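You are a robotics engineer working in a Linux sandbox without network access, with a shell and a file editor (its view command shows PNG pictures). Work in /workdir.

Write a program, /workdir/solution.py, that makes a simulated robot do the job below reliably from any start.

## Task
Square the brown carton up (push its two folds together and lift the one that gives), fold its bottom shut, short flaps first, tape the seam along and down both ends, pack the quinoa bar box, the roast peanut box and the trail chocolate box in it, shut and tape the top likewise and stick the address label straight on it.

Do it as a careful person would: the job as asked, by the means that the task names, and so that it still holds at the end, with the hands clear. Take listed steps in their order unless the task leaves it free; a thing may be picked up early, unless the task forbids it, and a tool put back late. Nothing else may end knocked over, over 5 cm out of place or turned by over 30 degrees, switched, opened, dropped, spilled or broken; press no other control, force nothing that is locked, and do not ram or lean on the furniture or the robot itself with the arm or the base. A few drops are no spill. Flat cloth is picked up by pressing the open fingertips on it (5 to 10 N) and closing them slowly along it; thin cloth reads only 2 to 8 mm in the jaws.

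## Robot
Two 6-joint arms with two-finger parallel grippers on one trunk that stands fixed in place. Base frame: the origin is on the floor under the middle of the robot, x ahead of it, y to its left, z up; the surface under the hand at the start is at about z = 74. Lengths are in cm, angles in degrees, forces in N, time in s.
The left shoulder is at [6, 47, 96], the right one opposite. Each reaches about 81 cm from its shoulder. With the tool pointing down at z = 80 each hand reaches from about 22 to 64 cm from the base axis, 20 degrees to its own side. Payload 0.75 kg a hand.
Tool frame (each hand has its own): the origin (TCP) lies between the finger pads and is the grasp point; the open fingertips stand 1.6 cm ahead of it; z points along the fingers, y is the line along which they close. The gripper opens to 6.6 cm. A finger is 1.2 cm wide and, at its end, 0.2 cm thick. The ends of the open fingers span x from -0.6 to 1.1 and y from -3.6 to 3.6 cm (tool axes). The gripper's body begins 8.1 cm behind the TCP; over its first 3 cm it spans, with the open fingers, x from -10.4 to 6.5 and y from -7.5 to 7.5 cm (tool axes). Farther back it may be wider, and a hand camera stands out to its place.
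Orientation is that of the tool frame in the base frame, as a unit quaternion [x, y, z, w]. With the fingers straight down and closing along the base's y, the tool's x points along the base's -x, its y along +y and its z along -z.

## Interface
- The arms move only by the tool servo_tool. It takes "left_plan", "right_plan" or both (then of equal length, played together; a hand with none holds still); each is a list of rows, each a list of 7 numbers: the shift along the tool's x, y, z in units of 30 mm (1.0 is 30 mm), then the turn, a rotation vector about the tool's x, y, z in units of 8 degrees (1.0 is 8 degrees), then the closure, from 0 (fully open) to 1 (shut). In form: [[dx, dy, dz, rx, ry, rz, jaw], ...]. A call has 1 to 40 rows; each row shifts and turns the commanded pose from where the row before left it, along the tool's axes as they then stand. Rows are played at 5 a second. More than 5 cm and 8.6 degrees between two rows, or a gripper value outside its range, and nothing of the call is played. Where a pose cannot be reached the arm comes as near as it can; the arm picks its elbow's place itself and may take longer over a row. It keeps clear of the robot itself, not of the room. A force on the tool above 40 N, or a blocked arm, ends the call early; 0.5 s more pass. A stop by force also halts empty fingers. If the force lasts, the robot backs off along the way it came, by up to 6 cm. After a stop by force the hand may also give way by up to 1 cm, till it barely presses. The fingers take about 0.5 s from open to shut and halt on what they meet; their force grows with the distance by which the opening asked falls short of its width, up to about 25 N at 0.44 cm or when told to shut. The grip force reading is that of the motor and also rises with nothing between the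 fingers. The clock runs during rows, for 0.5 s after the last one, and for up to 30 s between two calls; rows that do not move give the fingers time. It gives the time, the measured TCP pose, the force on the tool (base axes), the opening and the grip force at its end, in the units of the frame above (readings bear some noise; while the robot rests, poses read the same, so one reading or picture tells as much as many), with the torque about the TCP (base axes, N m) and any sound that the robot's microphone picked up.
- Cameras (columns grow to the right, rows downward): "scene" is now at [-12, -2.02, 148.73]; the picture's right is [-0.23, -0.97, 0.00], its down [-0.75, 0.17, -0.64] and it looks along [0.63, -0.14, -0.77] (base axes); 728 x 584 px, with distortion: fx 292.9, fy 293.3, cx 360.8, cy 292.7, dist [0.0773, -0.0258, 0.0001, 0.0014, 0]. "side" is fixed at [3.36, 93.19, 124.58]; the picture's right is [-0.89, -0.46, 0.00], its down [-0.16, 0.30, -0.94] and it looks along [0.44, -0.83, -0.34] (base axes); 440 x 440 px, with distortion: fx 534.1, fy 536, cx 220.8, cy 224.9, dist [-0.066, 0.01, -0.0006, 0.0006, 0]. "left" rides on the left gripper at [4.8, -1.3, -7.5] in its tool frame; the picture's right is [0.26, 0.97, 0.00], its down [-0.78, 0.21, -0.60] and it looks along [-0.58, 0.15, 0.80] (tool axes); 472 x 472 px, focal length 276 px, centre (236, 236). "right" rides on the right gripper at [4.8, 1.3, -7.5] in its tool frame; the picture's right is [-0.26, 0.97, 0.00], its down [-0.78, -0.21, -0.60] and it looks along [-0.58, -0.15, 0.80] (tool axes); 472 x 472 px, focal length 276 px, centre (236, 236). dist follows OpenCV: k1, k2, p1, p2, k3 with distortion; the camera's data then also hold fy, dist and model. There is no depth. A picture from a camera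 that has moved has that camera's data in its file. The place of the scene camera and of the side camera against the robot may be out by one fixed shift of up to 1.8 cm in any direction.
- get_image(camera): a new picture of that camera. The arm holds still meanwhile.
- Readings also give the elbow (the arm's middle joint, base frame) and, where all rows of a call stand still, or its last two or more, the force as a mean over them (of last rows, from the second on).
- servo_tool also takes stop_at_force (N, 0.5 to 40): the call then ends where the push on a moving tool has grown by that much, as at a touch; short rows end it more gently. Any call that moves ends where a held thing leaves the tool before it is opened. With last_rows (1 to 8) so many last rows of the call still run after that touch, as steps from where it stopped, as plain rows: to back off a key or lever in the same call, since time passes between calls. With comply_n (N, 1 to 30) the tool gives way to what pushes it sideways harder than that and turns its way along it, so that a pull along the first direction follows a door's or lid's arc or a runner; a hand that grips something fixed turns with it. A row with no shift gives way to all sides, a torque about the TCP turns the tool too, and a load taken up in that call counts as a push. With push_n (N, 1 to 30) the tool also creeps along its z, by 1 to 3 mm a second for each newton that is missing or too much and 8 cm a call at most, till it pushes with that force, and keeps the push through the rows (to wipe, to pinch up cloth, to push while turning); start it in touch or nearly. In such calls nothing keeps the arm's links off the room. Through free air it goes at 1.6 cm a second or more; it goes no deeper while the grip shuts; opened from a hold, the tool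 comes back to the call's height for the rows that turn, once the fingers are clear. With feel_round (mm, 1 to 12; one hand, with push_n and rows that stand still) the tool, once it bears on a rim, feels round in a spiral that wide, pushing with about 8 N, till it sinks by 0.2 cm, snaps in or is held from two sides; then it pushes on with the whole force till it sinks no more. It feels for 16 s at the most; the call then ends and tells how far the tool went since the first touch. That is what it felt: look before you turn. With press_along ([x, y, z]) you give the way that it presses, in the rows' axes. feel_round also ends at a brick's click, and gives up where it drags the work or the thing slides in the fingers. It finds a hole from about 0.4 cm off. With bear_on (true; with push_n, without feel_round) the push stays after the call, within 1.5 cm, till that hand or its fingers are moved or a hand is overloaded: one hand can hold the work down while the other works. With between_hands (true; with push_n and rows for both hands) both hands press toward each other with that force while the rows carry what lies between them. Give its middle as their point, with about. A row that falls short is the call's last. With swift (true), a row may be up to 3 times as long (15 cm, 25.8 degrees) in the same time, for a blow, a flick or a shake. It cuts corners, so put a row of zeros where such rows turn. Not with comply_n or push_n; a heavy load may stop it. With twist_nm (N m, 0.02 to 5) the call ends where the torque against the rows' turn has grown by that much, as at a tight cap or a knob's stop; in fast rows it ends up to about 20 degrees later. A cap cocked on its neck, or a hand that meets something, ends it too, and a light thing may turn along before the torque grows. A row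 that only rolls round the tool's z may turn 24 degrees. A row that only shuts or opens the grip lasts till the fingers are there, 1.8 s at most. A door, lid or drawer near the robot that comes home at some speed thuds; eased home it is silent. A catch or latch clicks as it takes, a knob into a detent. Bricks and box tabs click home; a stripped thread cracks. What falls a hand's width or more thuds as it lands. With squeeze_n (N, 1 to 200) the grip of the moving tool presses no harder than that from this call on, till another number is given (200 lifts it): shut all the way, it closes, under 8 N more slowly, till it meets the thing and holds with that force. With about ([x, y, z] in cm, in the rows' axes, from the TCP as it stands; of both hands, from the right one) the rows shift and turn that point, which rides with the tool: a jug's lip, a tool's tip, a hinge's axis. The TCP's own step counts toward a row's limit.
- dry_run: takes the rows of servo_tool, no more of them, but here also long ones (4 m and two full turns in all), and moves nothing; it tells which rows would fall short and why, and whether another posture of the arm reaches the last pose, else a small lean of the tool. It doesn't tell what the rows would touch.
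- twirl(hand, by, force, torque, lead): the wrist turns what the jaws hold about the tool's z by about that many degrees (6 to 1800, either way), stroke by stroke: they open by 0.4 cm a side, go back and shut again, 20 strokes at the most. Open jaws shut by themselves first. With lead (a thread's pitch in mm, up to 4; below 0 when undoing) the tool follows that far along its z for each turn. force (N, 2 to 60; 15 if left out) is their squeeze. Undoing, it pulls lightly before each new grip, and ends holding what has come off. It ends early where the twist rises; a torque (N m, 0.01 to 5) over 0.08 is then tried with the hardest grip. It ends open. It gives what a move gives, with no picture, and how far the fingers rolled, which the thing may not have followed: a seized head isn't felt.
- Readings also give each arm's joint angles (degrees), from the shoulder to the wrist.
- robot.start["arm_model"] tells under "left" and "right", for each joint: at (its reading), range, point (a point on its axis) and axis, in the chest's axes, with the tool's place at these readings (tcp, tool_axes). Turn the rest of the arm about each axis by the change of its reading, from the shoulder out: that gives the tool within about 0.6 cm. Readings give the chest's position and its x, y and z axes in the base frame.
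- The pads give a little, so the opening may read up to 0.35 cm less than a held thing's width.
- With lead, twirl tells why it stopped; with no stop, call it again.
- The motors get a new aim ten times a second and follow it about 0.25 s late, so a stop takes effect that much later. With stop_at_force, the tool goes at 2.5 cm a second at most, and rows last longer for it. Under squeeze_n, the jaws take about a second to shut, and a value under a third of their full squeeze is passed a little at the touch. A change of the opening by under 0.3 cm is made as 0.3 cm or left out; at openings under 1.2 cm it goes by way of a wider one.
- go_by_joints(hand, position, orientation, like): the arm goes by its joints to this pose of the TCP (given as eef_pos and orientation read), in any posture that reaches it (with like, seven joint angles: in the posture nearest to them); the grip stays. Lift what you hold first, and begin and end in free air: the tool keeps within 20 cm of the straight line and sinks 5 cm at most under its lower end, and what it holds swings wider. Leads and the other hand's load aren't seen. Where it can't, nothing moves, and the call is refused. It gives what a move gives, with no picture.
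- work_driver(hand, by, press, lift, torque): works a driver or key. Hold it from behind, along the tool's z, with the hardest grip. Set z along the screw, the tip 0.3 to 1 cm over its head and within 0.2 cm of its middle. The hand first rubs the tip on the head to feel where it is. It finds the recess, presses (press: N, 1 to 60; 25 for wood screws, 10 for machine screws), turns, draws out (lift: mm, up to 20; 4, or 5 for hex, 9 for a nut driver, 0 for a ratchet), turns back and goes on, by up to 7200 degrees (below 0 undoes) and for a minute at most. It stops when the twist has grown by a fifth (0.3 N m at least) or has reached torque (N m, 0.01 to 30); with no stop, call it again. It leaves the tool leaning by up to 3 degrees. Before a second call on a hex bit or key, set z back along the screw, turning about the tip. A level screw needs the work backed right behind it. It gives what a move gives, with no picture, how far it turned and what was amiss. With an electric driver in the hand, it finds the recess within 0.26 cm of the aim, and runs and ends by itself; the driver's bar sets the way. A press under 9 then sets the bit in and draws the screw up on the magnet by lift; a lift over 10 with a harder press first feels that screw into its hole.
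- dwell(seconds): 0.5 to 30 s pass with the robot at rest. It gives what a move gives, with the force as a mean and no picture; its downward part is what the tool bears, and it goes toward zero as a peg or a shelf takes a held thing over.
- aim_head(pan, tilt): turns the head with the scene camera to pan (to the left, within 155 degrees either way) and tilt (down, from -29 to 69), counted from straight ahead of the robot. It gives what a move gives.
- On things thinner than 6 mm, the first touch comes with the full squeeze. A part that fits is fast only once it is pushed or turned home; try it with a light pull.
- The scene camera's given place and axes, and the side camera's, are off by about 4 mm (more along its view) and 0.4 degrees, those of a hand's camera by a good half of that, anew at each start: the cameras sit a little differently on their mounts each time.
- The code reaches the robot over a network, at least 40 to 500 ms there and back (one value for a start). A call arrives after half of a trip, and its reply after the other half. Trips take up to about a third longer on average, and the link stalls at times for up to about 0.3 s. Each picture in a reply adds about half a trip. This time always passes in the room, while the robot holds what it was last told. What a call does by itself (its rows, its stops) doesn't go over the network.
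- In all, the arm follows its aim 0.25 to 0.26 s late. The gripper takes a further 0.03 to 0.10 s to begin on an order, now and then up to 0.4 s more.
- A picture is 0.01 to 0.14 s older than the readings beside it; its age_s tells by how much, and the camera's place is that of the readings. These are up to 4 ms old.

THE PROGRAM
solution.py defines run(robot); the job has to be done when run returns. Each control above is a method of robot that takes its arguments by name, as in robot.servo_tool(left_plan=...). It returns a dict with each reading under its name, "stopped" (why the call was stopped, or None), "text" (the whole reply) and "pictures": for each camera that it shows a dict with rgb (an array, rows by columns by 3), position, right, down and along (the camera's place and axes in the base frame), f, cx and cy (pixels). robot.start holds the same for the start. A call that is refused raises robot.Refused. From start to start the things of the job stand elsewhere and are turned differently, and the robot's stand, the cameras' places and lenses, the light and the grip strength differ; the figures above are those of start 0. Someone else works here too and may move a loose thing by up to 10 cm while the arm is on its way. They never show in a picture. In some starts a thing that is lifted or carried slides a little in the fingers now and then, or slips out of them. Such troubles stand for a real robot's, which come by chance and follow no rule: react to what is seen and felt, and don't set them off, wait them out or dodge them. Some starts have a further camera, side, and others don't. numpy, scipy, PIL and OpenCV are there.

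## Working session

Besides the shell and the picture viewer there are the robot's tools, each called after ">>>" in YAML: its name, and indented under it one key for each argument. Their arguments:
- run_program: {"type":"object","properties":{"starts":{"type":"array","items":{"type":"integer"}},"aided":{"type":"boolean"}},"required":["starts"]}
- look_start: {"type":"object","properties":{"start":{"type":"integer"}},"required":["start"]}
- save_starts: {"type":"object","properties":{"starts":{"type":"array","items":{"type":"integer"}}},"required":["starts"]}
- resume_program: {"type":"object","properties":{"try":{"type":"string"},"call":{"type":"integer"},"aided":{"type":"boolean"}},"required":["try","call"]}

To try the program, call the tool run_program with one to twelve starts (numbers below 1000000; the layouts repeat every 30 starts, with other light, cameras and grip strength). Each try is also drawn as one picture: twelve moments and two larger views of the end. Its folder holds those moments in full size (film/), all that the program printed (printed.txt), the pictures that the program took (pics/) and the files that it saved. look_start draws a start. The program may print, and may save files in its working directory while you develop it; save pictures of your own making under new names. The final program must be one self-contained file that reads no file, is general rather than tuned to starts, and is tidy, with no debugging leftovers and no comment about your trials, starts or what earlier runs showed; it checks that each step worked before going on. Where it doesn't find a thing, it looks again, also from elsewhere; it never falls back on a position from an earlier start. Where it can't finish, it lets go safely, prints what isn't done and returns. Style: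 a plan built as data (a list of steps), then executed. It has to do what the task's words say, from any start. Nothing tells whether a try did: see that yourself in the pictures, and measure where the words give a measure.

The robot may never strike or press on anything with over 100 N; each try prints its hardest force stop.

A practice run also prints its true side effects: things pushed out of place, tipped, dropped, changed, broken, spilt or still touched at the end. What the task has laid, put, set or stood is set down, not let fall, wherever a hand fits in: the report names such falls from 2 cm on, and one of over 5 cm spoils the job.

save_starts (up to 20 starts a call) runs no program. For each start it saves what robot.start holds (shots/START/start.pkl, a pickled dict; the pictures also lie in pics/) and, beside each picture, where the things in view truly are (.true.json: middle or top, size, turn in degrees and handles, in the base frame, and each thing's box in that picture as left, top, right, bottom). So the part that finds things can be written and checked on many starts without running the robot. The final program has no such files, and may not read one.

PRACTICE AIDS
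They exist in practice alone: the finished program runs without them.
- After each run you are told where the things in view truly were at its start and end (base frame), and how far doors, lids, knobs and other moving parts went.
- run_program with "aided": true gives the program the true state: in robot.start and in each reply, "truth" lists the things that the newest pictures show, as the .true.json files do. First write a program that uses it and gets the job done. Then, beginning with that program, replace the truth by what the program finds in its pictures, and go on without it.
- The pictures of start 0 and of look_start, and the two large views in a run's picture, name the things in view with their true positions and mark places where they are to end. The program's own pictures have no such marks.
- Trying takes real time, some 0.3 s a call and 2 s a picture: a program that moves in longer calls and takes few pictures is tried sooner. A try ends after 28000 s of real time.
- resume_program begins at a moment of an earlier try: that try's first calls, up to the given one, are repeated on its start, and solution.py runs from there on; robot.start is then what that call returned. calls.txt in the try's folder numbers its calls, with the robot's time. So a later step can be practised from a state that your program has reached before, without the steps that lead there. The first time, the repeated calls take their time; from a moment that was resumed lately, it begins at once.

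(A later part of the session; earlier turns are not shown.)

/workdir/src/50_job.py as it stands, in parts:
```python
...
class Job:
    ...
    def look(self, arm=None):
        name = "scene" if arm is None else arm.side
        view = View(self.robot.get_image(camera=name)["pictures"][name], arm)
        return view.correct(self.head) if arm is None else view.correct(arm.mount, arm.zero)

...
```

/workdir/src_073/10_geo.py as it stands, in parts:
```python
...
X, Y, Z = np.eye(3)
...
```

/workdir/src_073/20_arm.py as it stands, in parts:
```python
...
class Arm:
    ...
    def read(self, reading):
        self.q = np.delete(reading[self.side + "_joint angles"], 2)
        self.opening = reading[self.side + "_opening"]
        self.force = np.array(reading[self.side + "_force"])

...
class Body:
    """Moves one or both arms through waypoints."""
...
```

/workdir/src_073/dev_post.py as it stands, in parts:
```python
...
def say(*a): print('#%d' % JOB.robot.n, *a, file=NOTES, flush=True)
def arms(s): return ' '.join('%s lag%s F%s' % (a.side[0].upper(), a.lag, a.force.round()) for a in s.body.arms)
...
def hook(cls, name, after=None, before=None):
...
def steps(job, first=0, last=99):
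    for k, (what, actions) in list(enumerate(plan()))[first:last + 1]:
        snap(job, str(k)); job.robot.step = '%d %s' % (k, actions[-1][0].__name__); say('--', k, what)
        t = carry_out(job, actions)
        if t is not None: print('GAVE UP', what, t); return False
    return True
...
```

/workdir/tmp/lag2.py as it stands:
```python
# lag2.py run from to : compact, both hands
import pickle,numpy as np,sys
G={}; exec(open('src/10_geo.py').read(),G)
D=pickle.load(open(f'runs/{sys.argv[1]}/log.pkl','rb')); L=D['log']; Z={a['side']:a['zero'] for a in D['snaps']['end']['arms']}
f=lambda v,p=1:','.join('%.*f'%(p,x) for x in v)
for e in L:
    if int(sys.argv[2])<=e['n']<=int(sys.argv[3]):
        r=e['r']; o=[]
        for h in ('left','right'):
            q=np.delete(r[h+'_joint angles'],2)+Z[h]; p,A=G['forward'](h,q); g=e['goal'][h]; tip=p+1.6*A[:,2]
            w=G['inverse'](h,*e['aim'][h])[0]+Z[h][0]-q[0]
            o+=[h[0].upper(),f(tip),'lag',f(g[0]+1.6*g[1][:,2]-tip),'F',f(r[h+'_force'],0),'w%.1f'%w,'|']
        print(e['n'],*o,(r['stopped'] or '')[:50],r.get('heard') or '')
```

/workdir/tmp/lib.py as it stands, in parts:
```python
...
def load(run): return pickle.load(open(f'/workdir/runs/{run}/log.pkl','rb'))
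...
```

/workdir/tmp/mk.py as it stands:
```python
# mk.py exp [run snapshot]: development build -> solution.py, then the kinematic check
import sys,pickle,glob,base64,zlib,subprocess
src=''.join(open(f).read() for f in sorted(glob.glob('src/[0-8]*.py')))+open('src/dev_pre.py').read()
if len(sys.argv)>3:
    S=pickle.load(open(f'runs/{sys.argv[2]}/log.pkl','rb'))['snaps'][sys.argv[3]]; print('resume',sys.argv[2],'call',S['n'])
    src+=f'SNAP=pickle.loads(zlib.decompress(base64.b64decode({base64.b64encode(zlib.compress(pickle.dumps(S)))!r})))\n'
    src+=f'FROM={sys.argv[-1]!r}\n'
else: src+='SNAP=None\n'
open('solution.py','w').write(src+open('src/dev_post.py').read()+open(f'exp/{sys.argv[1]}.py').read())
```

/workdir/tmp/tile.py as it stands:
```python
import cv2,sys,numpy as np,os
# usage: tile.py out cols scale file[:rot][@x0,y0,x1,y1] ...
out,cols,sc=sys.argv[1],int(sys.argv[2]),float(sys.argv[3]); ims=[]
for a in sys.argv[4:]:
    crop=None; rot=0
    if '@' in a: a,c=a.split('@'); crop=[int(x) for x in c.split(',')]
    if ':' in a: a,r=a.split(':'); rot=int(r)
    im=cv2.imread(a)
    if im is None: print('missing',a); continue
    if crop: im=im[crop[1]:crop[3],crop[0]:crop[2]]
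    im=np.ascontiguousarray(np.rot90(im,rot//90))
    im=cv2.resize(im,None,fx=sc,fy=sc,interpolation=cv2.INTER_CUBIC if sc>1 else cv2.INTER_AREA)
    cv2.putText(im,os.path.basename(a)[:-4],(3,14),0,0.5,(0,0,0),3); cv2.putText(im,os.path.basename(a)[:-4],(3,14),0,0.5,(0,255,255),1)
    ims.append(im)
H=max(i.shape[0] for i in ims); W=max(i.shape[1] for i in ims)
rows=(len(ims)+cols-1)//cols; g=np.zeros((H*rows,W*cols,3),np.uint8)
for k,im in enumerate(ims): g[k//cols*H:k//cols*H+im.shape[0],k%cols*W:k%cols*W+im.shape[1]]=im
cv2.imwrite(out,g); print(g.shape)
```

```bash
cd /workdir && grep -E "roller|gauge" runs/073_start3/notes.txt | cut -c1-140; grep -n "STRAIN\|^GIVE\|^FRICTION" src/10_geo.py; sed -n '/^def sag/,/^$/p' src/10_geo.py; python3 tmp/lag2.py 076_start1 799 809 | cut -d'|' -f2,3
```

```text
#283    (-13.8, 3.0, -25.0, -90.0)  roller [-15.1  -0.2   3.9] true [-14.8  -0.3   4. ] [-9. -1. -7.] 2.19 
#284    gauge [0.2 0.4 0.2] q 10
#286    (-13.3, -4.2, -25.0, -90.0)  roller [-14.7  -0.3  -4. ] true [-14.3  -0.6  -3.6] [10.  0. -3.] 2.19 
#288    (-11.3, -4.2, -25.0, -90.0, 0.0)  roller [-12.7  -0.3  -3.9] true [-12.1  -0.4  -3.4] [ 8.  2. -4.] 2.19 
#290    (-11.3, -4.2, -25.0, -90.0, 7.0)  roller [-12.3  -0.3  -4. ] true [-12.1  -0.4  -4. ] [10. -2. -3.] 2.23 rip
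#292    (-11.3, -0.5, -25.0, -90.0, 0.0)  roller [-12.9  -0.3  -0.1] true [-12.3  -0.5   0.1] [ 1.  0. -7.] 2.19 rip
#294    (-11.8, 1.8, -12.5, -90.0)  roller [-13.1  -0.4   2.1] true [-12.6  -0.5   2.2] [ 8.  2. -3.] 2.19 
#297    (-10.2, 0.8, 0.0, 0.0, 0.0)  roller [-10.1  -0.1   2.5] true [-9.6 -0.3  2.5] [ 6.  2. -2.] 2.19 
#298    gauge [ 0.1 -0.3  0. ] q 10
#301    (-10.2, 0.8, 0.0, 0.0, 0.0)  roller [-10.2   0.1   2.2] true [-9.8 -0.3  2.5] [ 2.  1. -4.] 2.19 
#303    (-10.2, 0.0, 0.0, 0.0, 12.0)  roller [-10.4   0.1   0.9] true [-9.9  0.   1.2] [1. 0. 8.] 2.19 rip
#305    (-10.2, 0.0, 0.0, 0.0, 12.0)  roller [-10.4   0.1   0.9] true [-9.9  0.   1.2] [ 2. -0.  8.] 2.19 
#307    (-7.6, 0.0, 2.7, 0.0, 12.0)  roller [-8.   0.1  1. ] true [-7.4 -0.1  1.2] [5. 2. 5.] 2.19 rip
#309    (-5.2, 0.0, 5.5, 0.0, 12.0)  roller [-5.3  0.1  1. ] true [-4.6 -0.   1.2] [5. 1. 5.] 2.19 rip
#311    (-2.8, 0.0, 8.3, 0.0, 12.0)  roller [-2.6 -0.   1. ] true [-2.1 -0.1  1.2] [4. 2. 3.] 2.19 rip, rip
#313    gauge [ 0.2 -0.1  0. ] q 9
#315    (-0.3, 0.0, 12.6, 0.0, 12.0)  roller [-0.2  0.3  0.8] true [0.4 0.2 1.2] [ 1.  0. -0.] 2.19 rip
#317    (2.3, 0.0, 17.1, 0.0, 12.0)  roller [ 2.1 -0.2  0.8] true [ 2.5 -0.2  1.2] [-2. -3. -1.] 2.19 rip
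#319    (4.9, 0.0, 22.9, 0.0, 12.0)  roller [ 5.  -0.1  0.9] true [ 5.6 -0.1  1.2] [-1. -4. -0.] 2.19 rip, rip
#321    (7.5, 0.0, 31.2, 0.0, 12.0)  roller [7.7 0.  0.9] true [8.1 0.1 1.2] [-0. -5. -0.] 2.19 rip
#323    (10.1, 0.0, 39.3, 0.0, 12.0)  roller [10.2 -0.1  0.9] true [10.9 -0.1  1.2] [ 0. -6.  0.] 2.19 rip, rip
#325    (12.5, 0.0, 50.0)  roller [13.1 -0.6  1.7] true [13.7 -0.4  1.9] [-0. -6. -6.] 2.19 
#328    (12.2, 0.0, 56.0, 90.0)  roller [13.6 -0.2 -0.3] true [14.3 -0.1 -0.1] [-0.  6. -4.] 2.19 
#330    (11.8, -1.9, 62.0, 90.0)  roller [13.1 -0.2 -1.3] true [13.9 -0.2 -1. ] [ 1. -2. -3.] 2.19 
#332    (11.3, -1.9, 62.0, 90.0, 0.0)  roller [12.7 -0.5 -0.6] true [13.4 -0.3 -0.5] [ 1. -6. -4.] 2.19 
#334    (11.3, -1.9, 62.0, 90.0, 7.0)  roller [11.9 -0.5 -0.8] true [13.2 -0.3 -1.2] [-3. -3. -4.] 2.23 rip
#336    (11.3, -5.7, 62.0, 90.0, 0.0)  roller [12.9 -0.4 -5.5] true [14.4 -0.1 -6. ] [ 0. -2. -4.] 2.25 rip, rip
#338    (11.8, -4.0, 36.0, 90.0)  roller [13.3 -0.2 -3.5] true [14.8  0.1 -3.6] [-0. -6. -4.] 2.25 
#340    (11.8, -4.0, 36.0, 90.0)  roller [13.4 -0.2 -3.5] true [15.2 -0.1 -3.6] [-0. -5. -4.] 2.26 snap
#342    (0.0, 8.0, 10.0)  roller [ 0.1 -0.1  9.8] true [ 1.9 -0.3 10.3] [-1. -1. -7.] 2.26 
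80:FRICTION = vec(0.09, 0.73, 0.49, 0.22, 0.23, 0.2)      # degrees by which each joint trails its aim
82:GIVE = vec(7.2, 2.2, 2.6, 5, 2, 30) / 1000             # degrees per N cm
83:STRAIN = vec(3, 1.5, 1.5, 0, 0, 0)                     # most degrees of wind-up against a lag
def sag(q):
    """How far the joints yield to the weight of the hand."""
    p, axes, spindles, places = linkage(q)
    return SAG * (np.cross(p - 12 * axes[:, 2] - places, -Z) * spindles).sum(1)

 R 31.0,-1.2,101.9 lag -0.1,-0.3,1.2 F 1,-4,1 w1.6 |  rip
 R 27.4,1.9,100.9 lag -0.4,-0.3,1.1 F 0,-4,2 w1.9 |  rip
 R 22.9,5.5,100.0 lag 0.1,-0.5,0.2 F 1,-4,-3 w1.7 |  
 R 21.3,6.9,97.4 lag -0.1,-0.5,0.2 F 2,-5,-3 w1.9 |  
 R 21.2,6.8,97.2 lag 0.1,-0.3,0.4 F 0,4,-4 w1.9 |  
 R 20.3,7.2,95.1 lag 0.2,-0.2,-0.8 F 0,-5,-3 w1.9 |  
 R 22.5,6.8,94.9 lag -1.6,-0.1,-0.6 F 1,-5,-3 w1.7 |  
 R 22.4,6.8,94.4 lag -1.5,-0.1,-0.1 F -4,2,-1 w-0.9 |  rip
 R 22.6,7.0,90.0 lag -1.8,-0.2,0.5 F -0,-0,-5 w2.0 |  rip, rip, snap, rip
 R 27.2,3.0,97.1 lag -1.6,-0.2,0.2 F 0,-4,-4 w1.7 |  snap
 R 42.8,-10.5,112.4 lag -1.0,-0.1,0.0 F -1,0,-7 w0.0 |  
```

```bash
cd /workdir && cat src/10_geo.py | sed -n 60,130p; cat > tmp/jm.py <<'E'
import pickle,numpy as np,sys
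np.set_printoptions(precision=1,suppress=True,linewidth=170)
G={}; exec(open('src/10_geo.py').read(),G)
D=pickle.load(open(f'runs/{sys.argv[1]}/log.pkl','rb')); L=D['log']; Z={a['side']:a['zero'] for a in D['snaps']['end']['arms']}
h=sys.argv[4]; print('zero',Z[h])
for e in L:
    if int(sys.argv[2])<=e['n']<=int(sys.argv[3]):
        r=e['r']; q=np.delete(r[h+'_joint angles'],2); g=e['goal'][h]
        print(e['n'],'read',q,'aim',G['inverse'](h,*e['aim'][h]),'goal',G['inverse'](h,*g[:2]),'m %.0f'%G['margin'](h,*g[:2]))
E
python3 tmp/jm.py 076_start1 800 808 right
```

```text
def frame(z, x=None, y=None):
    """Tool axes from the direction of the fingers and a hint for one other axis."""
    z = unit(z)
    y = unit(np.cross(z, x) if y is None else y - z * (y @ z))
    return np.column_stack([np.cross(y, z), y, z])


def at_height(p, z):
    return vec(p[0], p[1], z)


# ---------------------------------------------------------------- arm model

SHOULDER = vec(6, -47, 96)
UPPER, UPPER_BEND, FORE, HAND = np.hypot(5.955, 30), np.degrees(np.arctan2(5.955, 30)), 30.0, 19.97
LOWEST, HIGHEST = vec(-170, -100, 24, -165, 8, -168), vec(170, 67, 172, 165, 121, 168)
FLANGE = np.array([[0, 0, 1.0], [0, 1, 0], [-1, 0, 0]])
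MIRROR = {"left": np.diag([1.0, -1, 1]), "right": np.eye(3)}
FRICTION = vec(0.09, 0.73, 0.49, 0.22, 0.23, 0.2)      # degrees by which each joint trails its aim
SAG = vec(0, 0.023, 0.0143, 0.059, 0.03, 0)            # degrees per cm of the hand's lever
GIVE = vec(7.2, 2.2, 2.6, 5, 2, 30) / 1000             # degrees per N cm
STRAIN = vec(3, 1.5, 1.5, 0, 0, 0)                     # most degrees of wind-up against a lag
OPEN = 6.6
TIP = 1.6                                              # fingertips ahead of the tool centre


def linkage(q):
    """Tool pose, joint axes and joint places of the right arm."""
    waist = turn(Z, q[0])
    elbow = SHOULDER + waist @ turn(Y, q[1] + UPPER_BEND) @ Z * UPPER
    fore = waist @ turn(Y, q[1] + q[2] - 90)
    wrist = elbow + fore @ X * FORE
    rolled = fore @ turn(X, q[3])
    bent = rolled @ turn(Y, q[4])
    axes = bent @ turn(X, q[5]) @ FLANGE
    return (wrist + axes[:, 2] * HAND, axes, np.array([Z, waist @ Y, waist @ Y, fore @ X, rolled @ Y, bent @ X]),
            np.array([SHOULDER, SHOULDER, elbow, wrist, wrist, wrist]))


def forward(side, q):
    p, axes = linkage(q)[:2]
    return MIRROR[side] @ p, MIRROR[side] @ axes @ MIRROR[side]


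def inverse(side, p, axes):
    """Joint angles for a tool pose, with the elbow up and the wrist bent down."""
    p, axes = MIRROR[side] @ p, MIRROR[side] @ axes @ MIRROR[side]
    wrist = p - axes[:, 2] * HAND - SHOULDER
    span = min(np.linalg.norm(wrist), UPPER + FORE - 1e-6)
    lean = np.arctan2(np.hypot(wrist[0], wrist[1]), wrist[2])
    lean -= np.arccos((UPPER ** 2 + span ** 2 - FORE ** 2) / (2 * UPPER * span))
    bend = np.pi - np.arccos((UPPER ** 2 + FORE ** 2 - span ** 2) / (2 * UPPER * FORE))
    q = vec(yaw_of(wrist), np.degrees(lean) - UPPER_BEND, np.degrees(bend) + UPPER_BEND)
    w = (turn(Z, q[0]) @ turn(Y, q[1] + q[2] - 90)).T @ axes @ FLANGE.T
    return np.r_[q, np.degrees([np.arctan2(w[1, 0], -w[2, 0]), np.arccos(np.clip(w[0, 0], -1, 1)),
                                np.arctan2(w[0, 1], w[0, 2])])]


def margin(side, p, axes):
    """Degrees left to the nearest joint limit; negative where the pose is out of reach."""
    q = inverse(side, p, axes)
    return float(min((q - LOWEST).min(), (HIGHEST - q).min()))


def sag(q):
    """How far the joints yield to the weight of the hand."""
    p, axes, spindles, places = linkage(q)
    return SAG * (np.cross(p - 12 * axes[:, 2] - places, -Z) * spindles).sum(1)

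zero [-0.8  0.1 -0.5  3.4  1.2  1.1]
800 read [ 85.   15.4  98.5 -74.1  52.1  51.7] aim [ 86.9  14.1  99.4 -72.9  51.9  54.6] goal [ 84.7  14.3  97.7 -69.9  54.5  51.7] m 47
801 read [ 92.9  24.8  89.7 -78.2  63.2  50.7] aim [ 94.6  22.9  90.4 -78.3  63.4  50. ] goal [ 92.1  24.6  89.2 -74.   65.6  50.1] m 42
802 read [ 95.5  31.3  86.2 -81.1  67.4  50.6] aim [ 97.4  29.5  86.7 -81.1  68.   50. ] goal [ 94.9  31.2  85.5 -76.8  70.1  50.1] m 36
803 read [ 95.7  31.3  86.9 -81.7  67.5  51.3] aim [ 97.6  28.4  88.1 -81.4  67.9  50.9] goal [ 94.9  31.2  85.5 -76.8  70.1  50.1] m 36
804 read [ 97.3  36.   85.7 -85.   70.7  53.6] aim [ 99.2  34.1  86.3 -84.9  71.1  53.2] goal [ 96.3  37.6  83.8 -80.1  73.3  51.1] m 29
805 read [ 95.   36.8  84.9 -85.1  71.1  51.8] aim [ 96.7  35.   85.4 -84.4  71.5  50.7] goal [ 95.9  37.   84.9 -80.5  72.8  51.6] m 30
806 read [ 95.1  37.4  84.8 -85.1  71.3  51.8] aim [ 94.2  35.8  85.9 -84.5  72.3  48.3] goal [ 95.9  37.   84.9 -80.5  72.8  51.6] m 30
807 read [ 94.8  42.6  84.5 -86.4  70.6  56.1] aim [ 96.8  39.6  85.1 -85.9  70.8  55.7] goal [ 95.9  41.2  85.5 -82.   72.1  56.6] m 26
808 read [ 85.4  20.4  98.4 -76.8  51.   61. ] aim [ 87.1  18.5  99.1 -76.7  51.1  60.9] goal [ 86.2  19.   99.6 -72.8  52.   61.8] m 44
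```

```bash
cd /workdir && python3 tmp/lag2.py 076_start1 129 141; echo; python3 tmp/lag2.py 076_start1 179 195; echo; python3 tmp/lag2.py 076_start1 199 215; R=runs/076_start1; c=270,200,450,380; python3 tmp/tile.py tmp/a.png 3 2.8 $R/128s.png@$c $R/142strouble.png@$c $R/192shold.png@$c $R/198s.png@$c $R/212shold.png@$c $R/216s.png@$c
```

```text
129 L 41.8,5.6,97.4 lag -0.1,-0.1,0.1 F 0,-0,2 w0.2 | R 41.4,-23.5,97.7 lag -0.0,-0.0,-0.2 F 0,0,2 w0.1 |  
130 L 41.8,2.4,94.6 lag -0.2,0.1,-0.1 F -3,2,1 w0.2 | R 41.6,-20.6,97.6 lag -0.2,0.1,-0.1 F -3,-1,0 w0.3 |  
131 L 41.7,2.2,94.6 lag -0.1,0.3,-0.1 F -2,4,0 w0.8 | R 41.5,-19.4,97.5 lag -0.1,-0.0,0.0 F -0,-2,-2 w1.0 |  
132 L 41.7,2.2,94.6 lag -0.1,0.3,-0.1 F 0,2,2 w0.6 | R 41.5,-18.5,97.3 lag -0.0,0.2,-0.0 F -0,-4,-2 w1.2 |  
133 L 41.7,2.6,94.3 lag -0.1,-0.0,0.2 F 2,1,1 w0.6 | R 41.8,-17.9,96.8 lag -0.4,0.6,0.0 F 1,-5,-1 w2.0 |  
134 L 41.7,2.6,94.3 lag -0.1,-0.1,0.2 F 1,2,2 w0.7 | R 42.1,-17.3,96.2 lag -0.6,0.6,0.0 F 0,-8,0 w2.7 |  
135 L 41.8,2.7,94.3 lag -0.2,-0.2,0.2 F 2,4,1 w0.7 | R 41.9,-16.6,95.6 lag -0.5,0.4,-0.1 F -2,-10,8 w3.1 |  
136 L 41.8,2.8,94.2 lag -0.2,-0.3,0.3 F 4,3,0 w0.9 | R 42.1,-16.2,95.2 lag -0.7,0.4,-0.5 F -3,-10,13 w2.7 |  
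137 L 41.8,2.8,94.2 lag -0.2,-0.3,0.3 F 2,3,-0 w1.1 | R 42.4,-16.4,94.5 lag -0.9,0.8,-0.7 F -1,-8,16 w2.2 |  
138 L 41.9,2.9,94.2 lag -0.3,-0.4,0.3 F 2,3,-1 w1.4 | R 42.5,-16.5,94.1 lag -1.1,1.0,-1.0 F -3,-10,22 w2.4 |  
139 L 42.0,2.9,94.2 lag -0.4,-0.4,0.3 F 2,4,-2 w1.6 | R 42.7,-16.6,93.7 lag -1.3,1.0,-1.4 F -6,-13,32 w2.6 |  
140 L 42.1,2.9,94.2 lag -0.5,-0.4,0.3 F 3,5,-2 w2.1 | R 42.9,-16.8,93.4 lag -1.5,1.0,-1.8 F -8,-13,36 w2.6 |  
141 L 42.3,3.2,94.3 lag -0.7,-0.7,0.2 F -1,3,0 w3.0 | R 43.2,-17.2,93.0 lag -1.7,1.2,-2.1 F -0,-2,3 w2.9 | stopped in row 1 (right hand): the force on the to 

179 L 40.8,5.1,97.3 lag -0.1,-0.0,0.2 F 0,-0,2 w0.2 | R 40.8,-24.0,97.3 lag -0.0,0.1,0.2 F 0,-1,1 w0.2 |  
180 L 40.9,2.1,94.7 lag -0.2,0.0,-0.2 F -4,3,2 w0.2 | R 41.0,-20.9,97.6 lag -0.2,0.0,-0.1 F -3,-2,0 w0.2 |  
181 L 40.4,1.6,94.7 lag 0.2,0.5,-0.2 F -2,2,1 w0.3 | R 40.5,-19.3,97.7 lag 0.3,-0.5,-0.2 F 0,0,-3 w0.3 |  
182 L 40.5,1.7,94.7 lag 0.1,0.5,-0.2 F -2,0,0 w-0.1 | R 40.9,-18.8,97.2 lag -0.1,0.1,0.1 F 0,-1,-3 w0.6 |  
183 L 41.0,2.0,94.7 lag -0.3,0.1,-0.2 F 0,-0,2 w-0.1 | R 40.8,-17.8,96.9 lag -0.0,0.1,-0.0 F 0,-2,-1 w0.6 |  
184 L 40.9,2.2,94.5 lag -0.2,-0.1,-0.0 F -0,-0,0 w-0.1 | R 40.9,-17.1,96.4 lag -0.1,0.0,-0.2 F -1,-1,2 w0.7 |  
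185 L 40.8,2.4,94.2 lag -0.1,-0.3,0.3 F 0,-0,1 w-0.0 | R 40.8,-16.5,95.6 lag -0.1,-0.1,-0.2 F -2,-1,5 w0.5 |  
186 L 40.8,2.4,94.2 lag -0.1,-0.3,0.3 F 1,-0,2 w0.0 | R 40.8,-16.1,94.8 lag -0.1,-0.1,-0.2 F -2,-1,6 w0.6 |  
187 L 40.7,2.4,94.2 lag -0.1,-0.3,0.3 F -3,1,-0 w0.1 | R 40.8,-15.8,94.1 lag -0.0,-0.1,-0.3 F -3,-3,8 w0.5 |  
188 L 40.7,2.4,94.1 lag -0.1,-0.3,0.4 F -1,2,0 w0.1 | R 40.5,-15.6,93.1 lag 0.2,-0.2,-0.0 F 0,-0,6 w0.1 |  
189 L 40.8,2.3,94.2 lag -0.1,-0.2,0.3 F -1,2,0 w0.2 | R 40.6,-15.8,92.0 lag 0.2,-0.1,0.3 F -3,-0,5 w-0.1 |  
190 L 40.6,2.2,94.2 lag 0.0,-0.1,0.3 F -2,2,-1 w0.2 | R 40.9,-16.3,91.6 lag -0.1,0.1,-0.1 F -2,-1,4 w0.2 |  
191 L 40.8,2.2,94.4 lag -0.1,-0.0,0.1 F -2,1,0 w0.2 | R 40.8,-16.5,90.9 lag -0.0,0.2,-0.0 F -2,0,4 w-0.1 |  
193 L 40.8,2.2,94.4 lag -0.1,-0.0,0.1 F -2,1,0 w0.2 | R 40.8,-16.5,90.9 lag -0.1,0.2,-0.0 F -2,0,4 w-0.1 |  
194 L 40.8,4.0,94.5 lag -0.1,0.1,0.0 F 3,-2,-2 w-0.0 | R 40.8,-17.1,96.6 lag -0.1,-0.1,-0.2 F 0,-0,-3 w-0.1 |  
195 L 29.7,44.0,102.6 lag 0.3,0.0,-0.2 F 3,-0,1 w-0.2 | R 30.1,-62.1,102.3 lag -0.1,0.1,0.1 F -3,1,-1 w-0.3 |  

199 L 41.0,5.0,97.4 lag -0.1,0.1,0.1 F -0,0,1 w0.1 | R 41.0,-23.9,97.4 lag 0.0,0.0,0.1 F -1,0,1 w0.1 |  
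200 L 41.0,2.1,97.5 lag -0.1,-0.0,-0.0 F -2,2,1 w0.1 | R 41.2,-20.9,90.8 lag -0.1,0.0,-0.1 F -3,-1,1 w0.1 |  
201 L 40.9,1.0,97.3 lag 0.0,-0.0,0.2 F -2,4,1 w1.0 | R 41.3,-20.8,90.9 lag -0.3,-0.1,-0.2 F -2,-3,2 w1.0 |  
202 L 41.1,0.1,97.0 lag -0.2,-0.2,0.2 F -3,6,1 w1.1 | R 41.3,-20.8,90.9 lag -0.2,-0.1,-0.2 F -0,-2,2 w0.8 |  
203 L 41.3,-0.9,96.9 lag -0.3,-0.1,0.0 F -2,7,2 w1.3 | R 41.2,-21.0,90.8 lag -0.1,0.1,-0.1 F 3,-2,2 w0.9 |  
204 L 41.2,-1.6,96.5 lag -0.3,-0.2,-0.3 F -1,6,3 w1.5 | R 41.1,-21.0,90.7 lag -0.0,0.1,0.0 F 2,-2,1 w0.9 |  
205 L 41.1,-2.4,95.7 lag -0.1,0.1,-0.3 F -0,5,6 w1.3 | R 41.0,-20.9,90.7 lag 0.1,-0.1,0.0 F 2,-1,0 w0.6 |  
206 L 41.0,-2.8,94.8 lag -0.0,0.2,-0.1 F -0,2,6 w0.8 | R 40.8,-20.8,90.6 lag 0.2,-0.1,0.1 F 2,0,-2 w0.3 |  
207 L 40.9,-3.1,94.2 lag 0.1,0.3,-0.4 F -2,2,7 w0.3 | R 40.8,-20.8,90.6 lag 0.3,-0.1,0.1 F 1,-0,-2 w-0.0 |  
208 L 40.5,-3.3,93.0 lag 0.5,0.3,0.0 F -2,0,6 w-0.3 | R 40.8,-20.9,90.6 lag 0.2,-0.0,0.1 F 1,1,-2 w-0.2 |  
209 L 40.5,-3.1,92.0 lag 0.5,0.3,0.3 F -3,2,5 w-0.4 | R 40.9,-21.0,90.6 lag 0.1,0.1,0.1 F 1,0,-2 w-0.2 |  
210 L 40.9,-2.7,91.5 lag 0.1,0.0,0.1 F -3,2,5 w-0.2 | R 41.0,-21.0,90.6 lag 0.0,0.1,0.1 F 3,0,-3 w-0.1 |  
211 L 41.0,-2.6,91.0 lag -0.0,0.1,-0.1 F -4,2,6 w-0.4 | R 41.0,-21.0,90.6 lag 0.0,0.1,0.1 F 1,0,-3 w0.1 |  
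213 L 41.0,-2.6,90.8 lag -0.1,0.1,0.1 F -3,2,4 w-0.4 | R 41.0,-21.0,90.6 lag 0.0,0.1,0.1 F 2,0,-3 w0.1 |  
214 L 40.9,-1.5,96.2 lag 0.1,-0.1,0.2 F 4,-4,-2 w-0.1 | R 41.0,-22.9,90.7 lag 0.1,-0.0,0.0 F 3,1,-2 w-0.2 |  
215 L 29.9,44.1,102.5 lag 0.1,-0.1,-0.1 F 2,-0,1 w0.3 | R 30.1,-62.2,102.4 lag -0.1,0.2,0.0 F -3,2,-2 w0.1 |  
(1008, 1512, 3)
```

View /workdir/tmp/a.png

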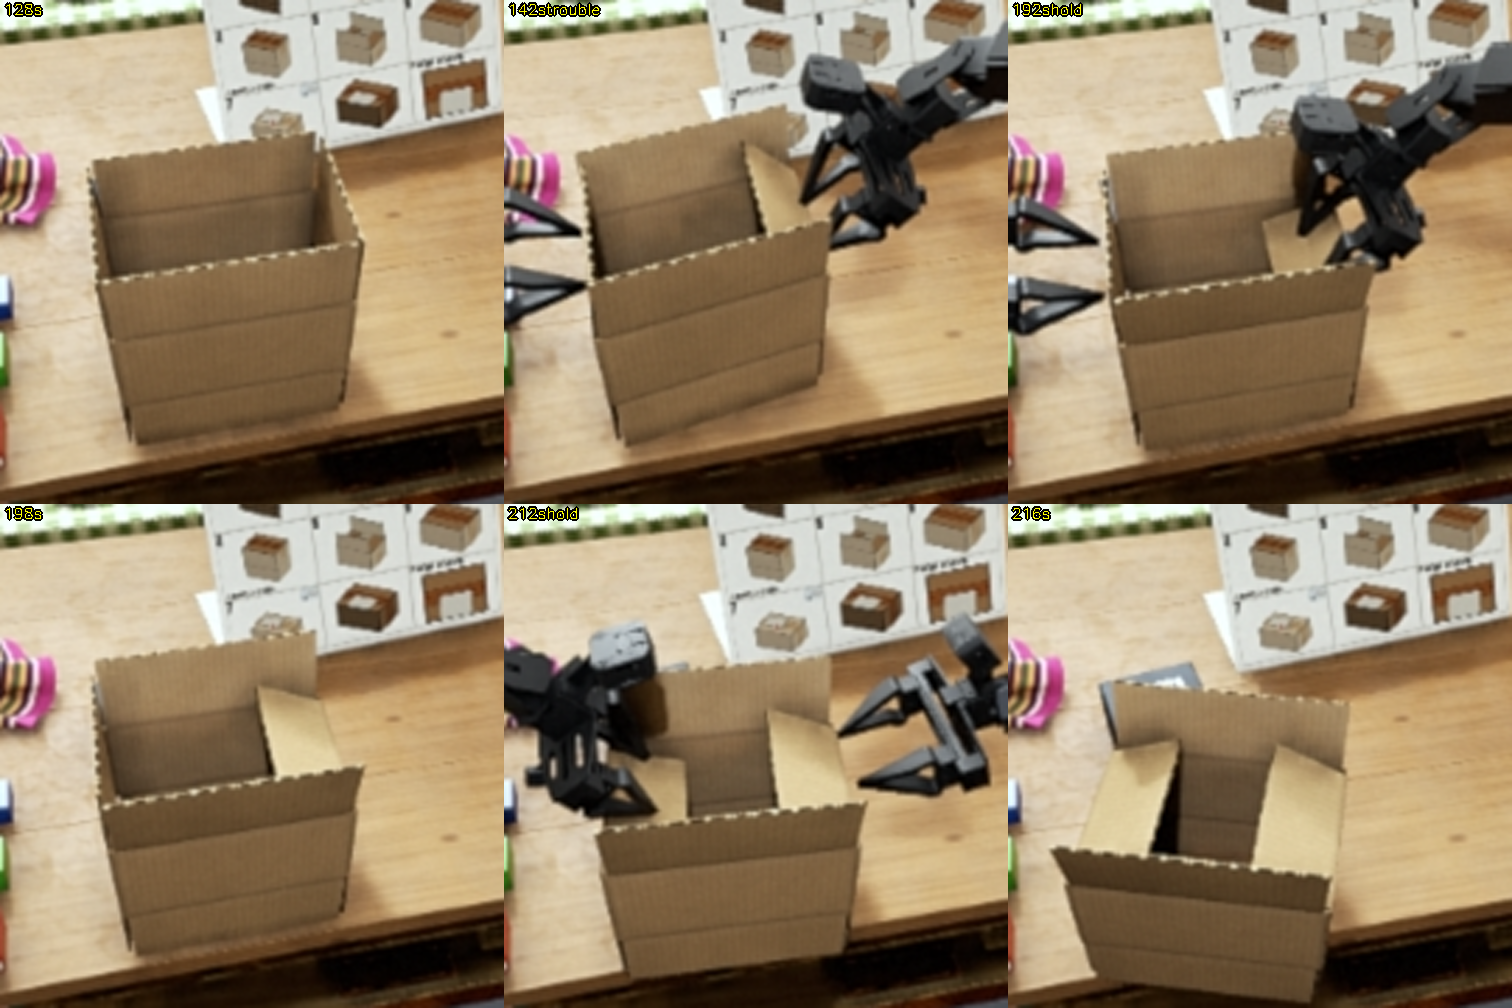

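```bash
cd /workdir && cat exp/su.py; grep -n "stand it\|-- 7" -A1 runs/07[345]_start3/notes.txt | grep carton | cut -c1-170; cat > exp/creep.py <<'E'
PICS = 0
def dev(job):
    def show(*a):
        job.look(None, 'm'); F = job.robot.fresh; c = F.get('brown carton')
        say(c and (c['centre'], c['yaw'], c['tilt']), ' '.join('%s%s=%.1f' % (k[0], k.split()[1][0], v['now']) for k, v in F.items() if 'now' in v), arms(job))
    hook(Body, 'move', show)
    old = Body.wait
    def wait(s, t):
        for k in range(4): old(s, t / 4); show()
    Body.wait = wait
    a, b = FROM.split('-'); steps(job, int(a), int(b))
E
python3 tmp/mk.py creep 076_start1 8 8-8
```

```text
PICS = 2
def dev(job):
    on = [1]
    hook(Body, 'move', lambda *a: on[0] and (job.look(None, 'm'), say(job.left.tip, job.right.tip, job.right.opening, arms(job), truth(job))))
    job.stand_up(); on[0] = 0
    print(job.carton.middle, job.carton.seam[1], job.carton.wall, job.spot('folding'))
    if FROM == 'free':
        job.attempt = 1; job.free_short(); job.attempt = 0; steps(job, 7, 7)
runs/073_start3/notes.txt-18-#111 carton [ 41.3 -12.8  81.8] yaw -88 wall 90 q 0.46 [] T [41.3, -12.6, 74.2] -87.0 0
runs/073_start3/notes.txt-24-#133 carton [50.5 -9.8 86.5] yaw -60 wall 70 q 0.44 [6. 2. 4. 6.] T [42.4, -10.7, 86.6] -61.0 90
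runs/075_start3/notes.txt-16-#148 carton [40.4  0.2 86.5] yaw -6 wall 88 q 0.50 [-4. -8.  3.  2.] T [39.3, -7.3, 86.6] -6.0 90 bb=-8
resume 076_start1 call 196
```

>>> resume_program:
  try: "076_start1"
  call: 196
  aided: true

```text
start 1: the program ran to its end; ended at 599 s after 41 calls; force stops 1, the hardest at 41 N; side effects: none; picture: runs/077_start1/film.png
truly, at the start (base frame, cm): brown carton middle [50.9, -31.5, 74.2], turned -96.0 degrees; quinoa bar box middle [40.4, -8.8, 75.9], turned -3.0 degrees; brown carton inside top [46.5, -31.1, 81.8], turned -96.0 degrees; roast peanut box middle [41.1, 1.8, 76.0], turned 18.0 degrees; trail chocolate box middle [50.7, -6.0, 75.5], turned -93.0 degrees; address label middle [60.7, -4.8, 81.5], turned -82.0 degrees; brown carton back bottom flap middle [40.5, -45.5, 75.1], turned to 0.0 degrees (shut 90.0, open 0.0); brown carton back wall middle [49.3, -46.4, 75.1], turned to 178.0 degrees (shut 90.0, open 0.0); brown carton front bottom flap middle [42.1, -30.6, 74.2], turned to 0.0 degrees (shut 90.0, open 0.0); brown carton left bottom flap middle [42.8, -27.1, 74.8], turned to 0.0 degrees (shut 90.0, open 0.0); brown carton right bottom flap middle [40.5, -49.0, 74.4], turned to -0.0 degrees (shut 90.0, open 0.0); brown carton left wall middle [51.3, -28.1, 74.8], turned to 2.0 degrees (shut 90.0, open 0.0); brown carton back top flap middle [58.1, -47.4, 75.1], turned to 0.0 degrees (shut 90.0, open 0.0); brown carton front top flap middle [59.7, -32.5, 74.2], turned to 0.0 degrees (shut 90.0, open 0.0); brown carton left top flap middle [59.7, -29.0, 74.8], turned to 0.0 degrees (shut 90.0, open 0.0); red tape gun middle [58.7, -69.9, 76.9], turned 14.0 degrees
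truly, at the end (base frame, cm): brown carton middle [29.4, -4.0, 86.6], turned -108.0 degrees; quinoa bar box middle [46.9, 18.1, 75.9], turned -90.0 degrees; brown carton inside top [36.6, -6.4, 91.1], turned -108.0 degrees; roast peanut box middle [37.3, 17.8, 76.0], turned -90.0 degrees; trail chocolate box middle [56.2, 18.2, 75.5], turned -90.0 degrees; address label middle [60.7, -4.8, 81.5], turned -82.0 degrees; red tape gun middle [58.7, -69.9, 76.9], turned 14.0 degrees; brown carton left wall middle [40.1, 3.9, 86.6], turned to 87.4 degrees (shut 90.0, open 0.0)
truly, parts that move: brown carton back bottom flap turns from 90 (shut) to 0 (open) degrees: 0 at the start, -21.6 to 0 on the way, -9.8 at the end; brown carton back wall turns from 90 (shut) to 0 (open) degrees: 178 at the start, 45 to 178 on the way, 92.6 at the end; brown carton front bottom flap turns from 90 (shut) to 0 (open) degrees: 0 at the start, -22 to 0.5 on the way, -10 at the end; brown carton left bottom flap turns from 90 (shut) to 0 (open) degrees: 0 at the start, 0 to 109.9 on the way, 65.4 at the end; brown carton right bottom flap turns from 90 (shut) to 0 (open) degrees: -0 at the start, -0 to 109.4 on the way, 64.7 at the end; brown carton left wall turns from 90 (shut) to 0 (open) degrees: 2 at the start, 2 to 135 on the way, 87.4 at the end; brown carton back top flap turns from 90 (shut) to 0 (open) degrees: 0 at the start, -0.6 to 2.4 on the way, 1.2 at the end; brown carton front top flap turns from 90 (shut) to 0 (open) degrees: 0 at the start, -1.9 to 2.3 on the way, -0.1 at the end
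end at call 237 8 fold_short
```

```bash
cd /workdir; R=$(ls -d runs/* | tail -1); echo $R; grep -v hold $R/notes.txt | cut -c1-200
```

```text
runs/077_start1
#196 -- 8 fold the bottom's left short flap
#197 carton [41.  -9.4 86.5] yaw -90 wall 87 q 0.57 [ -9. -10.  68.   2.] T [33.7, -9.4, 86.6] -90.0 90
#198 carton [41.1 -9.3 86.5] yaw -91 wall 88 q 0.59 [ -5. -10.  66.   2.] T [33.7, -9.4, 86.6] -90.0 90
#200 ([33.7, -9.4, 86.6], -90.0, 90) lb=1.2 rb=65.0 lw=87.5 bb=-9.8 fb=-9.9 lt=0.0 bw=92.5 bt=0.1 ft=1.5 L lag[0.  0.  0.1] F[ 1. -1.  2.] R lag[0.  0.  0.1] F[-0.  0.  2.]
#202 ([33.7, -9.4, 86.6], -90.0, 90) lb=1.2 rb=65.0 lw=87.5 rt=0.0 bw=92.5 bb=-9.8 fb=-9.9 lt=0.0 bt=0.1 ft=1.5 L lag[-0.2  0.  -0. ] F[-2.  2. -0.] R lag[-0.1  0.  -0.2] F[-2. -1.  1.]
#204 ([33.6, -9.6, 86.6], -89.0, 90) lb=7.8 rb=65.0 lw=87.8 bb=-9.8 fb=-9.9 bw=92.2 lt=0.0 bt=0.1 ft=1.4 L lag[-0.1  0.1  0.3] F[-2.  5.  1.] R lag[-0.2 -0.1 -0.1] F[-4. -4.  2.]
#206 ([32.7, -9.7, 86.7], -84.0, 90) lb=13.9 rb=65.0 lw=83.2 bb=-10.1 fb=-9.9 bw=96.8 lt=0.0 bt=0.1 ft=1.4 L lag[-0.2 -0.2  0.1] F[-3.  6.  2.] R lag[-0.2 -0.1 -0.1] F[-3. -2.  2.]
#208 ([32.7, -9.7, 86.7], -84.0, 90) lb=22.8 rb=64.9 lw=83.2 bb=-10.1 fb=-9.9 bw=96.8 lt=0.0 bt=0.1 ft=1.3 L lag[-0.2 -0.2 -0.1] F[-3.  6.  2.] R lag[-0.2 -0.1 -0.1] F[-1. -3.  2.]
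#210 ([32.6, -9.7, 86.6], -84.0, 90) lb=31.9 rb=64.9 lw=83.1 bb=-10.2 fb=-9.9 bw=96.9 lt=0.0 bt=0.1 ft=1.4 L lag[-0.1 -0.2 -0.3] F[-2.  6.  3.] R lag[-0.2 -0.  -0.2] F[ 0. -2.  4.]
#212 ([32.6, -9.7, 86.6], -84.0, 90) lb=44.5 rb=64.9 lw=83.1 bb=-10.2 fb=-9.9 bw=96.9 lt=0.0 bt=-0.5 ft=2.0 L lag[ 0.   0.2 -0.4] F[-2.  4.  6.] R lag[-0.1  0.  -0.1] F[ 1. -2.  2.]
#214 ([32.5, -9.7, 86.7], -84.0, 90) lb=57.1 rb=64.9 lw=83.1 bb=-10.2 fb=-9.9 bw=96.9 lt=0.0 bt=-0.6 ft=2.1 L lag[ 0.3  0.3 -0.2] F[-1.  3.  6.] R lag[ 0.1 -0.   0.1] F[ 0. -0.  0.]
#216 ([32.5, -9.7, 86.7], -85.0, 90) lb=65.8 rb=64.8 lw=83.4 bb=-9.9 fb=-9.9 bw=96.6 lt=0.0 bt=-0.4 ft=2.2 L lag[ 0.2  0.3 -0.3] F[-2.  0.  7.] R lag[ 0.2 -0.   0.2] F[-1.  0.  1.]
#218 ([31.8, -9.4, 86.6], -88.0, 89) lb=81.5 rb=64.8 lw=86.6 bb=-9.8 bw=93.4 fb=-10.0 lt=0.0 bt=0.5 ft=2.3 L lag[0.4 0.3 0. ] F[-2.  1.  5.] R lag[ 0.2 -0.   0.2] F[-1.  0.  1.]
#220 ([31.1, -9.0, 86.2], -92.0, 88) lb=94.0 rb=64.7 lw=88.0 bb=-9.8 bw=92.0 fb=-10.0 lt=0.5 bt=1.1 ft=1.4 L lag[0.5 0.2 0.4] F[-2.  3.  5.] R lag[0.1 0.1 0.2] F[-1.  0.  1.]
#222 ([31.1, -8.9, 86.3], -92.0, 89) lb=98.2 rb=64.7 lw=87.5 bb=-9.8 bw=92.5 fb=-10.0 lt=0.5 bt=1.3 ft=1.4 L lag[ 0.2 -0.  -0.1] F[-4.  3.  5.] R lag[0.1 0.1 0.2] F[-1. -0. -0.]
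#224 ([31.2, -8.7, 86.4], -92.0, 89) lb=106.5 rb=64.7 lw=87.3 bb=-9.8 bw=92.7 fb=-10.0 lt=0.5 bt=1.3 ft=1.4 L lag[ 0.1  0.2 -0.1] F[-4.  2.  5.] R lag[-0.   0.1  0.2] F[-2. -1.  0.]
#226 ([29.5, -4.1, 86.8], -108.0, 90) lb=108.0 lw=87.3 bb=-9.8 bw=92.7 rw=87.3 rb=64.7 fb=-10.0 lt=0.5 rt=0.0 bt=1.3 L lag[0.1 0.2 0.1] F[-3.  2.  3.] R lag[-0.   0.1  0.2] F[-2. -1. -1.]
#228 ([29.5, -4.0, 86.8], -108.0, 90) lb=108.4 lw=87.3 bb=-9.8 bw=92.7 rw=87.3 rb=64.7 fb=-10.0 lt=0.5 rt=0.0 bt=1.3 L lag[0.1 0.2 0.1] F[-3.  1.  5.] R lag[-0.   0.1  0.2] F[-1. -0.  0.]
#230 ([29.4, -3.9, 86.7], -108.0, 90) lb=109.8 lw=87.3 bb=-9.8 bw=92.7 rw=87.3 rb=64.7 fb=-10.0 lt=0.5 rt=0.0 bt=1.3 L lag[0.3 0.1 0.2] F[-4.  2.  4.] R lag[-0.   0.1  0.2] F[-2. -0. -0.]
#232 ([29.4, -3.9, 86.7], -108.0, 90) lb=109.9 lw=87.3 bb=-9.8 bw=92.7 rw=87.3 rb=64.7 fb=-10.0 lt=0.5 rt=0.0 bt=1.3 L lag[0.3 0.1 0.2] F[-4.  3.  4.] R lag[-0.   0.1  0.2] F[-2. -0. -1.]
#234 ([29.4, -4.0, 86.6], -108.0, 90) lb=65.4 bb=-9.8 lw=87.4 rw=87.4 rb=64.7 fb=-10.0 bw=92.6 rt=0.0 lt=0.5 bt=1.2 L lag[0.  0.1 0.3] F[ 4. -3. -2.] R lag[ 0.  -0.1 -0.2] F[ 4.  2. -3.]
#236 ([29.4, -4.0, 86.6], -108.0, 90) lw=87.4 L lag[ 0.1 -0.  -0.2] F[ 3. -0.  0.] R lag[-0.2  0.1  0. ] F[-2.  2. -1.]
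#237 carton [36.2 -6.4 86.5] yaw -108 wall 88 q 0.65 [ -9. -15.  70.  69.] T [29.4, -4.0, 86.6] -108.0 90 lw=87
```

```bash
cd /workdir && python3 tmp/lag2.py 076_start1 550 568; grep -h -A4 "turn the carton over" runs/07[0-5]*/notes.txt runs/07[0-2]*/printed.txt | cut -c1-150; R=runs/076_start1; c=250,220,470,420; python3 tmp/tile.py tmp/a.png 3 2.4 $R/550s.png@$c $R/556s.png@$c $R/568s.png@$c
```

```text
551 L 44.4,0.1,85.0 lag -0.3,0.0,0.0 F -5,2,1 w0.2 | R 29.3,-16.4,84.8 lag -0.1,0.1,0.2 F -1,-0,3 w0.3 |  
552 L 41.8,-2.1,84.5 lag 0.4,0.0,0.5 F 9,3,-3 w3.7 | R 31.3,-14.1,85.1 lag -0.1,0.0,-0.1 F -7,-8,-2 w-0.2 |  
553 L 39.4,-0.1,91.5 lag 0.3,0.2,0.1 F 3,6,2 w2.1 | R 37.1,-15.8,92.1 lag 0.3,-0.1,-0.5 F -3,-8,7 w1.3 |  
554 L 40.0,3.2,91.3 lag 0.1,-0.1,0.3 F 5,-2,-3 w-0.1 | R 36.6,-18.8,91.6 lag 0.4,-0.1,0.0 F 2,1,-3 w-0.3 |  
555 L 29.7,43.9,102.7 lag 0.3,0.1,-0.3 F 3,-1,1 w-0.5 | R 29.9,-62.0,102.6 lag 0.1,-0.0,-0.2 F 3,-1,2 w0.3 |  
558 L 30.3,26.0,108.2 lag -0.3,-0.0,0.2 F -2,3,-2 w0.4 | R 29.9,-62.0,102.6 lag 0.1,-0.0,-0.2 F 2,-1,1 w0.3 |  
560 L 29.9,43.9,102.6 lag 0.1,0.1,-0.2 F 2,-0,0 w-0.0 | R 29.9,-62.0,102.6 lag 0.1,-0.0,-0.2 F 3,-2,1 w0.3 |  
561 L 31.4,5.5,87.2 lag -0.1,0.0,0.2 F -1,2,1 w0.1 | R 26.8,-16.1,90.0 lag -0.1,0.1,0.3 F -0,-1,1 w0.3 |  
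562 L 31.4,5.7,85.1 lag -0.1,-0.1,0.3 F -1,2,2 w0.1 | R 26.9,-16.1,85.3 lag -0.2,0.0,0.2 F -1,-1,2 w0.2 |  
563 L 31.1,2.7,85.6 lag -0.4,-0.1,-0.2 F 2,11,0 w2.7 | R 27.7,-13.2,85.7 lag -0.4,0.1,-0.2 F -2,-12,-0 w1.5 |  
564 L 40.6,8.5,83.4 lag -0.0,0.1,-0.3 F -1,10,2 w2.3 | R 38.3,-7.2,83.1 lag 0.1,-0.1,0.0 F -3,-11,2 w1.6 |  
565 L 40.8,11.5,83.1 lag 0.3,0.1,0.1 F 3,-2,-3 w-0.4 | R 37.8,-10.2,83.0 lag 0.2,-0.1,0.2 F 3,2,-5 w-0.3 |  
566 L 30.0,44.1,102.6 lag -0.0,-0.1,-0.2 F 3,-0,2 w0.1 | R 33.0,-43.2,102.4 lag -0.2,-0.0,-0.3 F 1,-0,-2 w-0.2 |  
567 L 30.0,44.1,102.6 lag -0.0,-0.1,-0.2 F 3,-1,2 w0.1 | R 30.2,-62.0,102.5 lag -0.2,0.0,-0.1 F -2,2,-1 w-0.3 |  
#315 -- 11 turn the carton over
#316 carton [ 37.5 -14.2  86.5] yaw -44 wall 90 q 0.50 [90. 90. 90. 90.] T [31.6, -19.7, 86.6] -44.0 90
#323 carton [36.1 -8.9 85.4] yaw 82 wall 90 q 0.47 [] T [34.5, -16.5, 85.4] -98.0 92
#331 carton [35.8 -2.2 79.4] yaw 173 wall 92 q 0.48 [ 5.  2. -3.  4.] T [34.1, -9.7, 79.2] 173.0 90
#331 -- 12 spread the top flaps
--
#356 -- 11 turn the carton over
#357 carton [ 42.1 -12.4  86.5] yaw -42 wall 87 q 0.51 [90. 90. 90. 90.] T [36.3, -17.5, 86.6] -42.0 90
#364 carton [39.1 -8.2 85.4] yaw 88 wall 90 q 0.40 [] T [38.7, -15.2, 85.3] 88.0 87
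#373 carton [40.5  0.9 79.3] yaw 177 wall 89 q 0.48 [92.  2. -3.  5.] T [40.1, -6.7, 79.2] 177.0 90
#373 -- 12 spread the top flaps
(480, 1584, 3)
```

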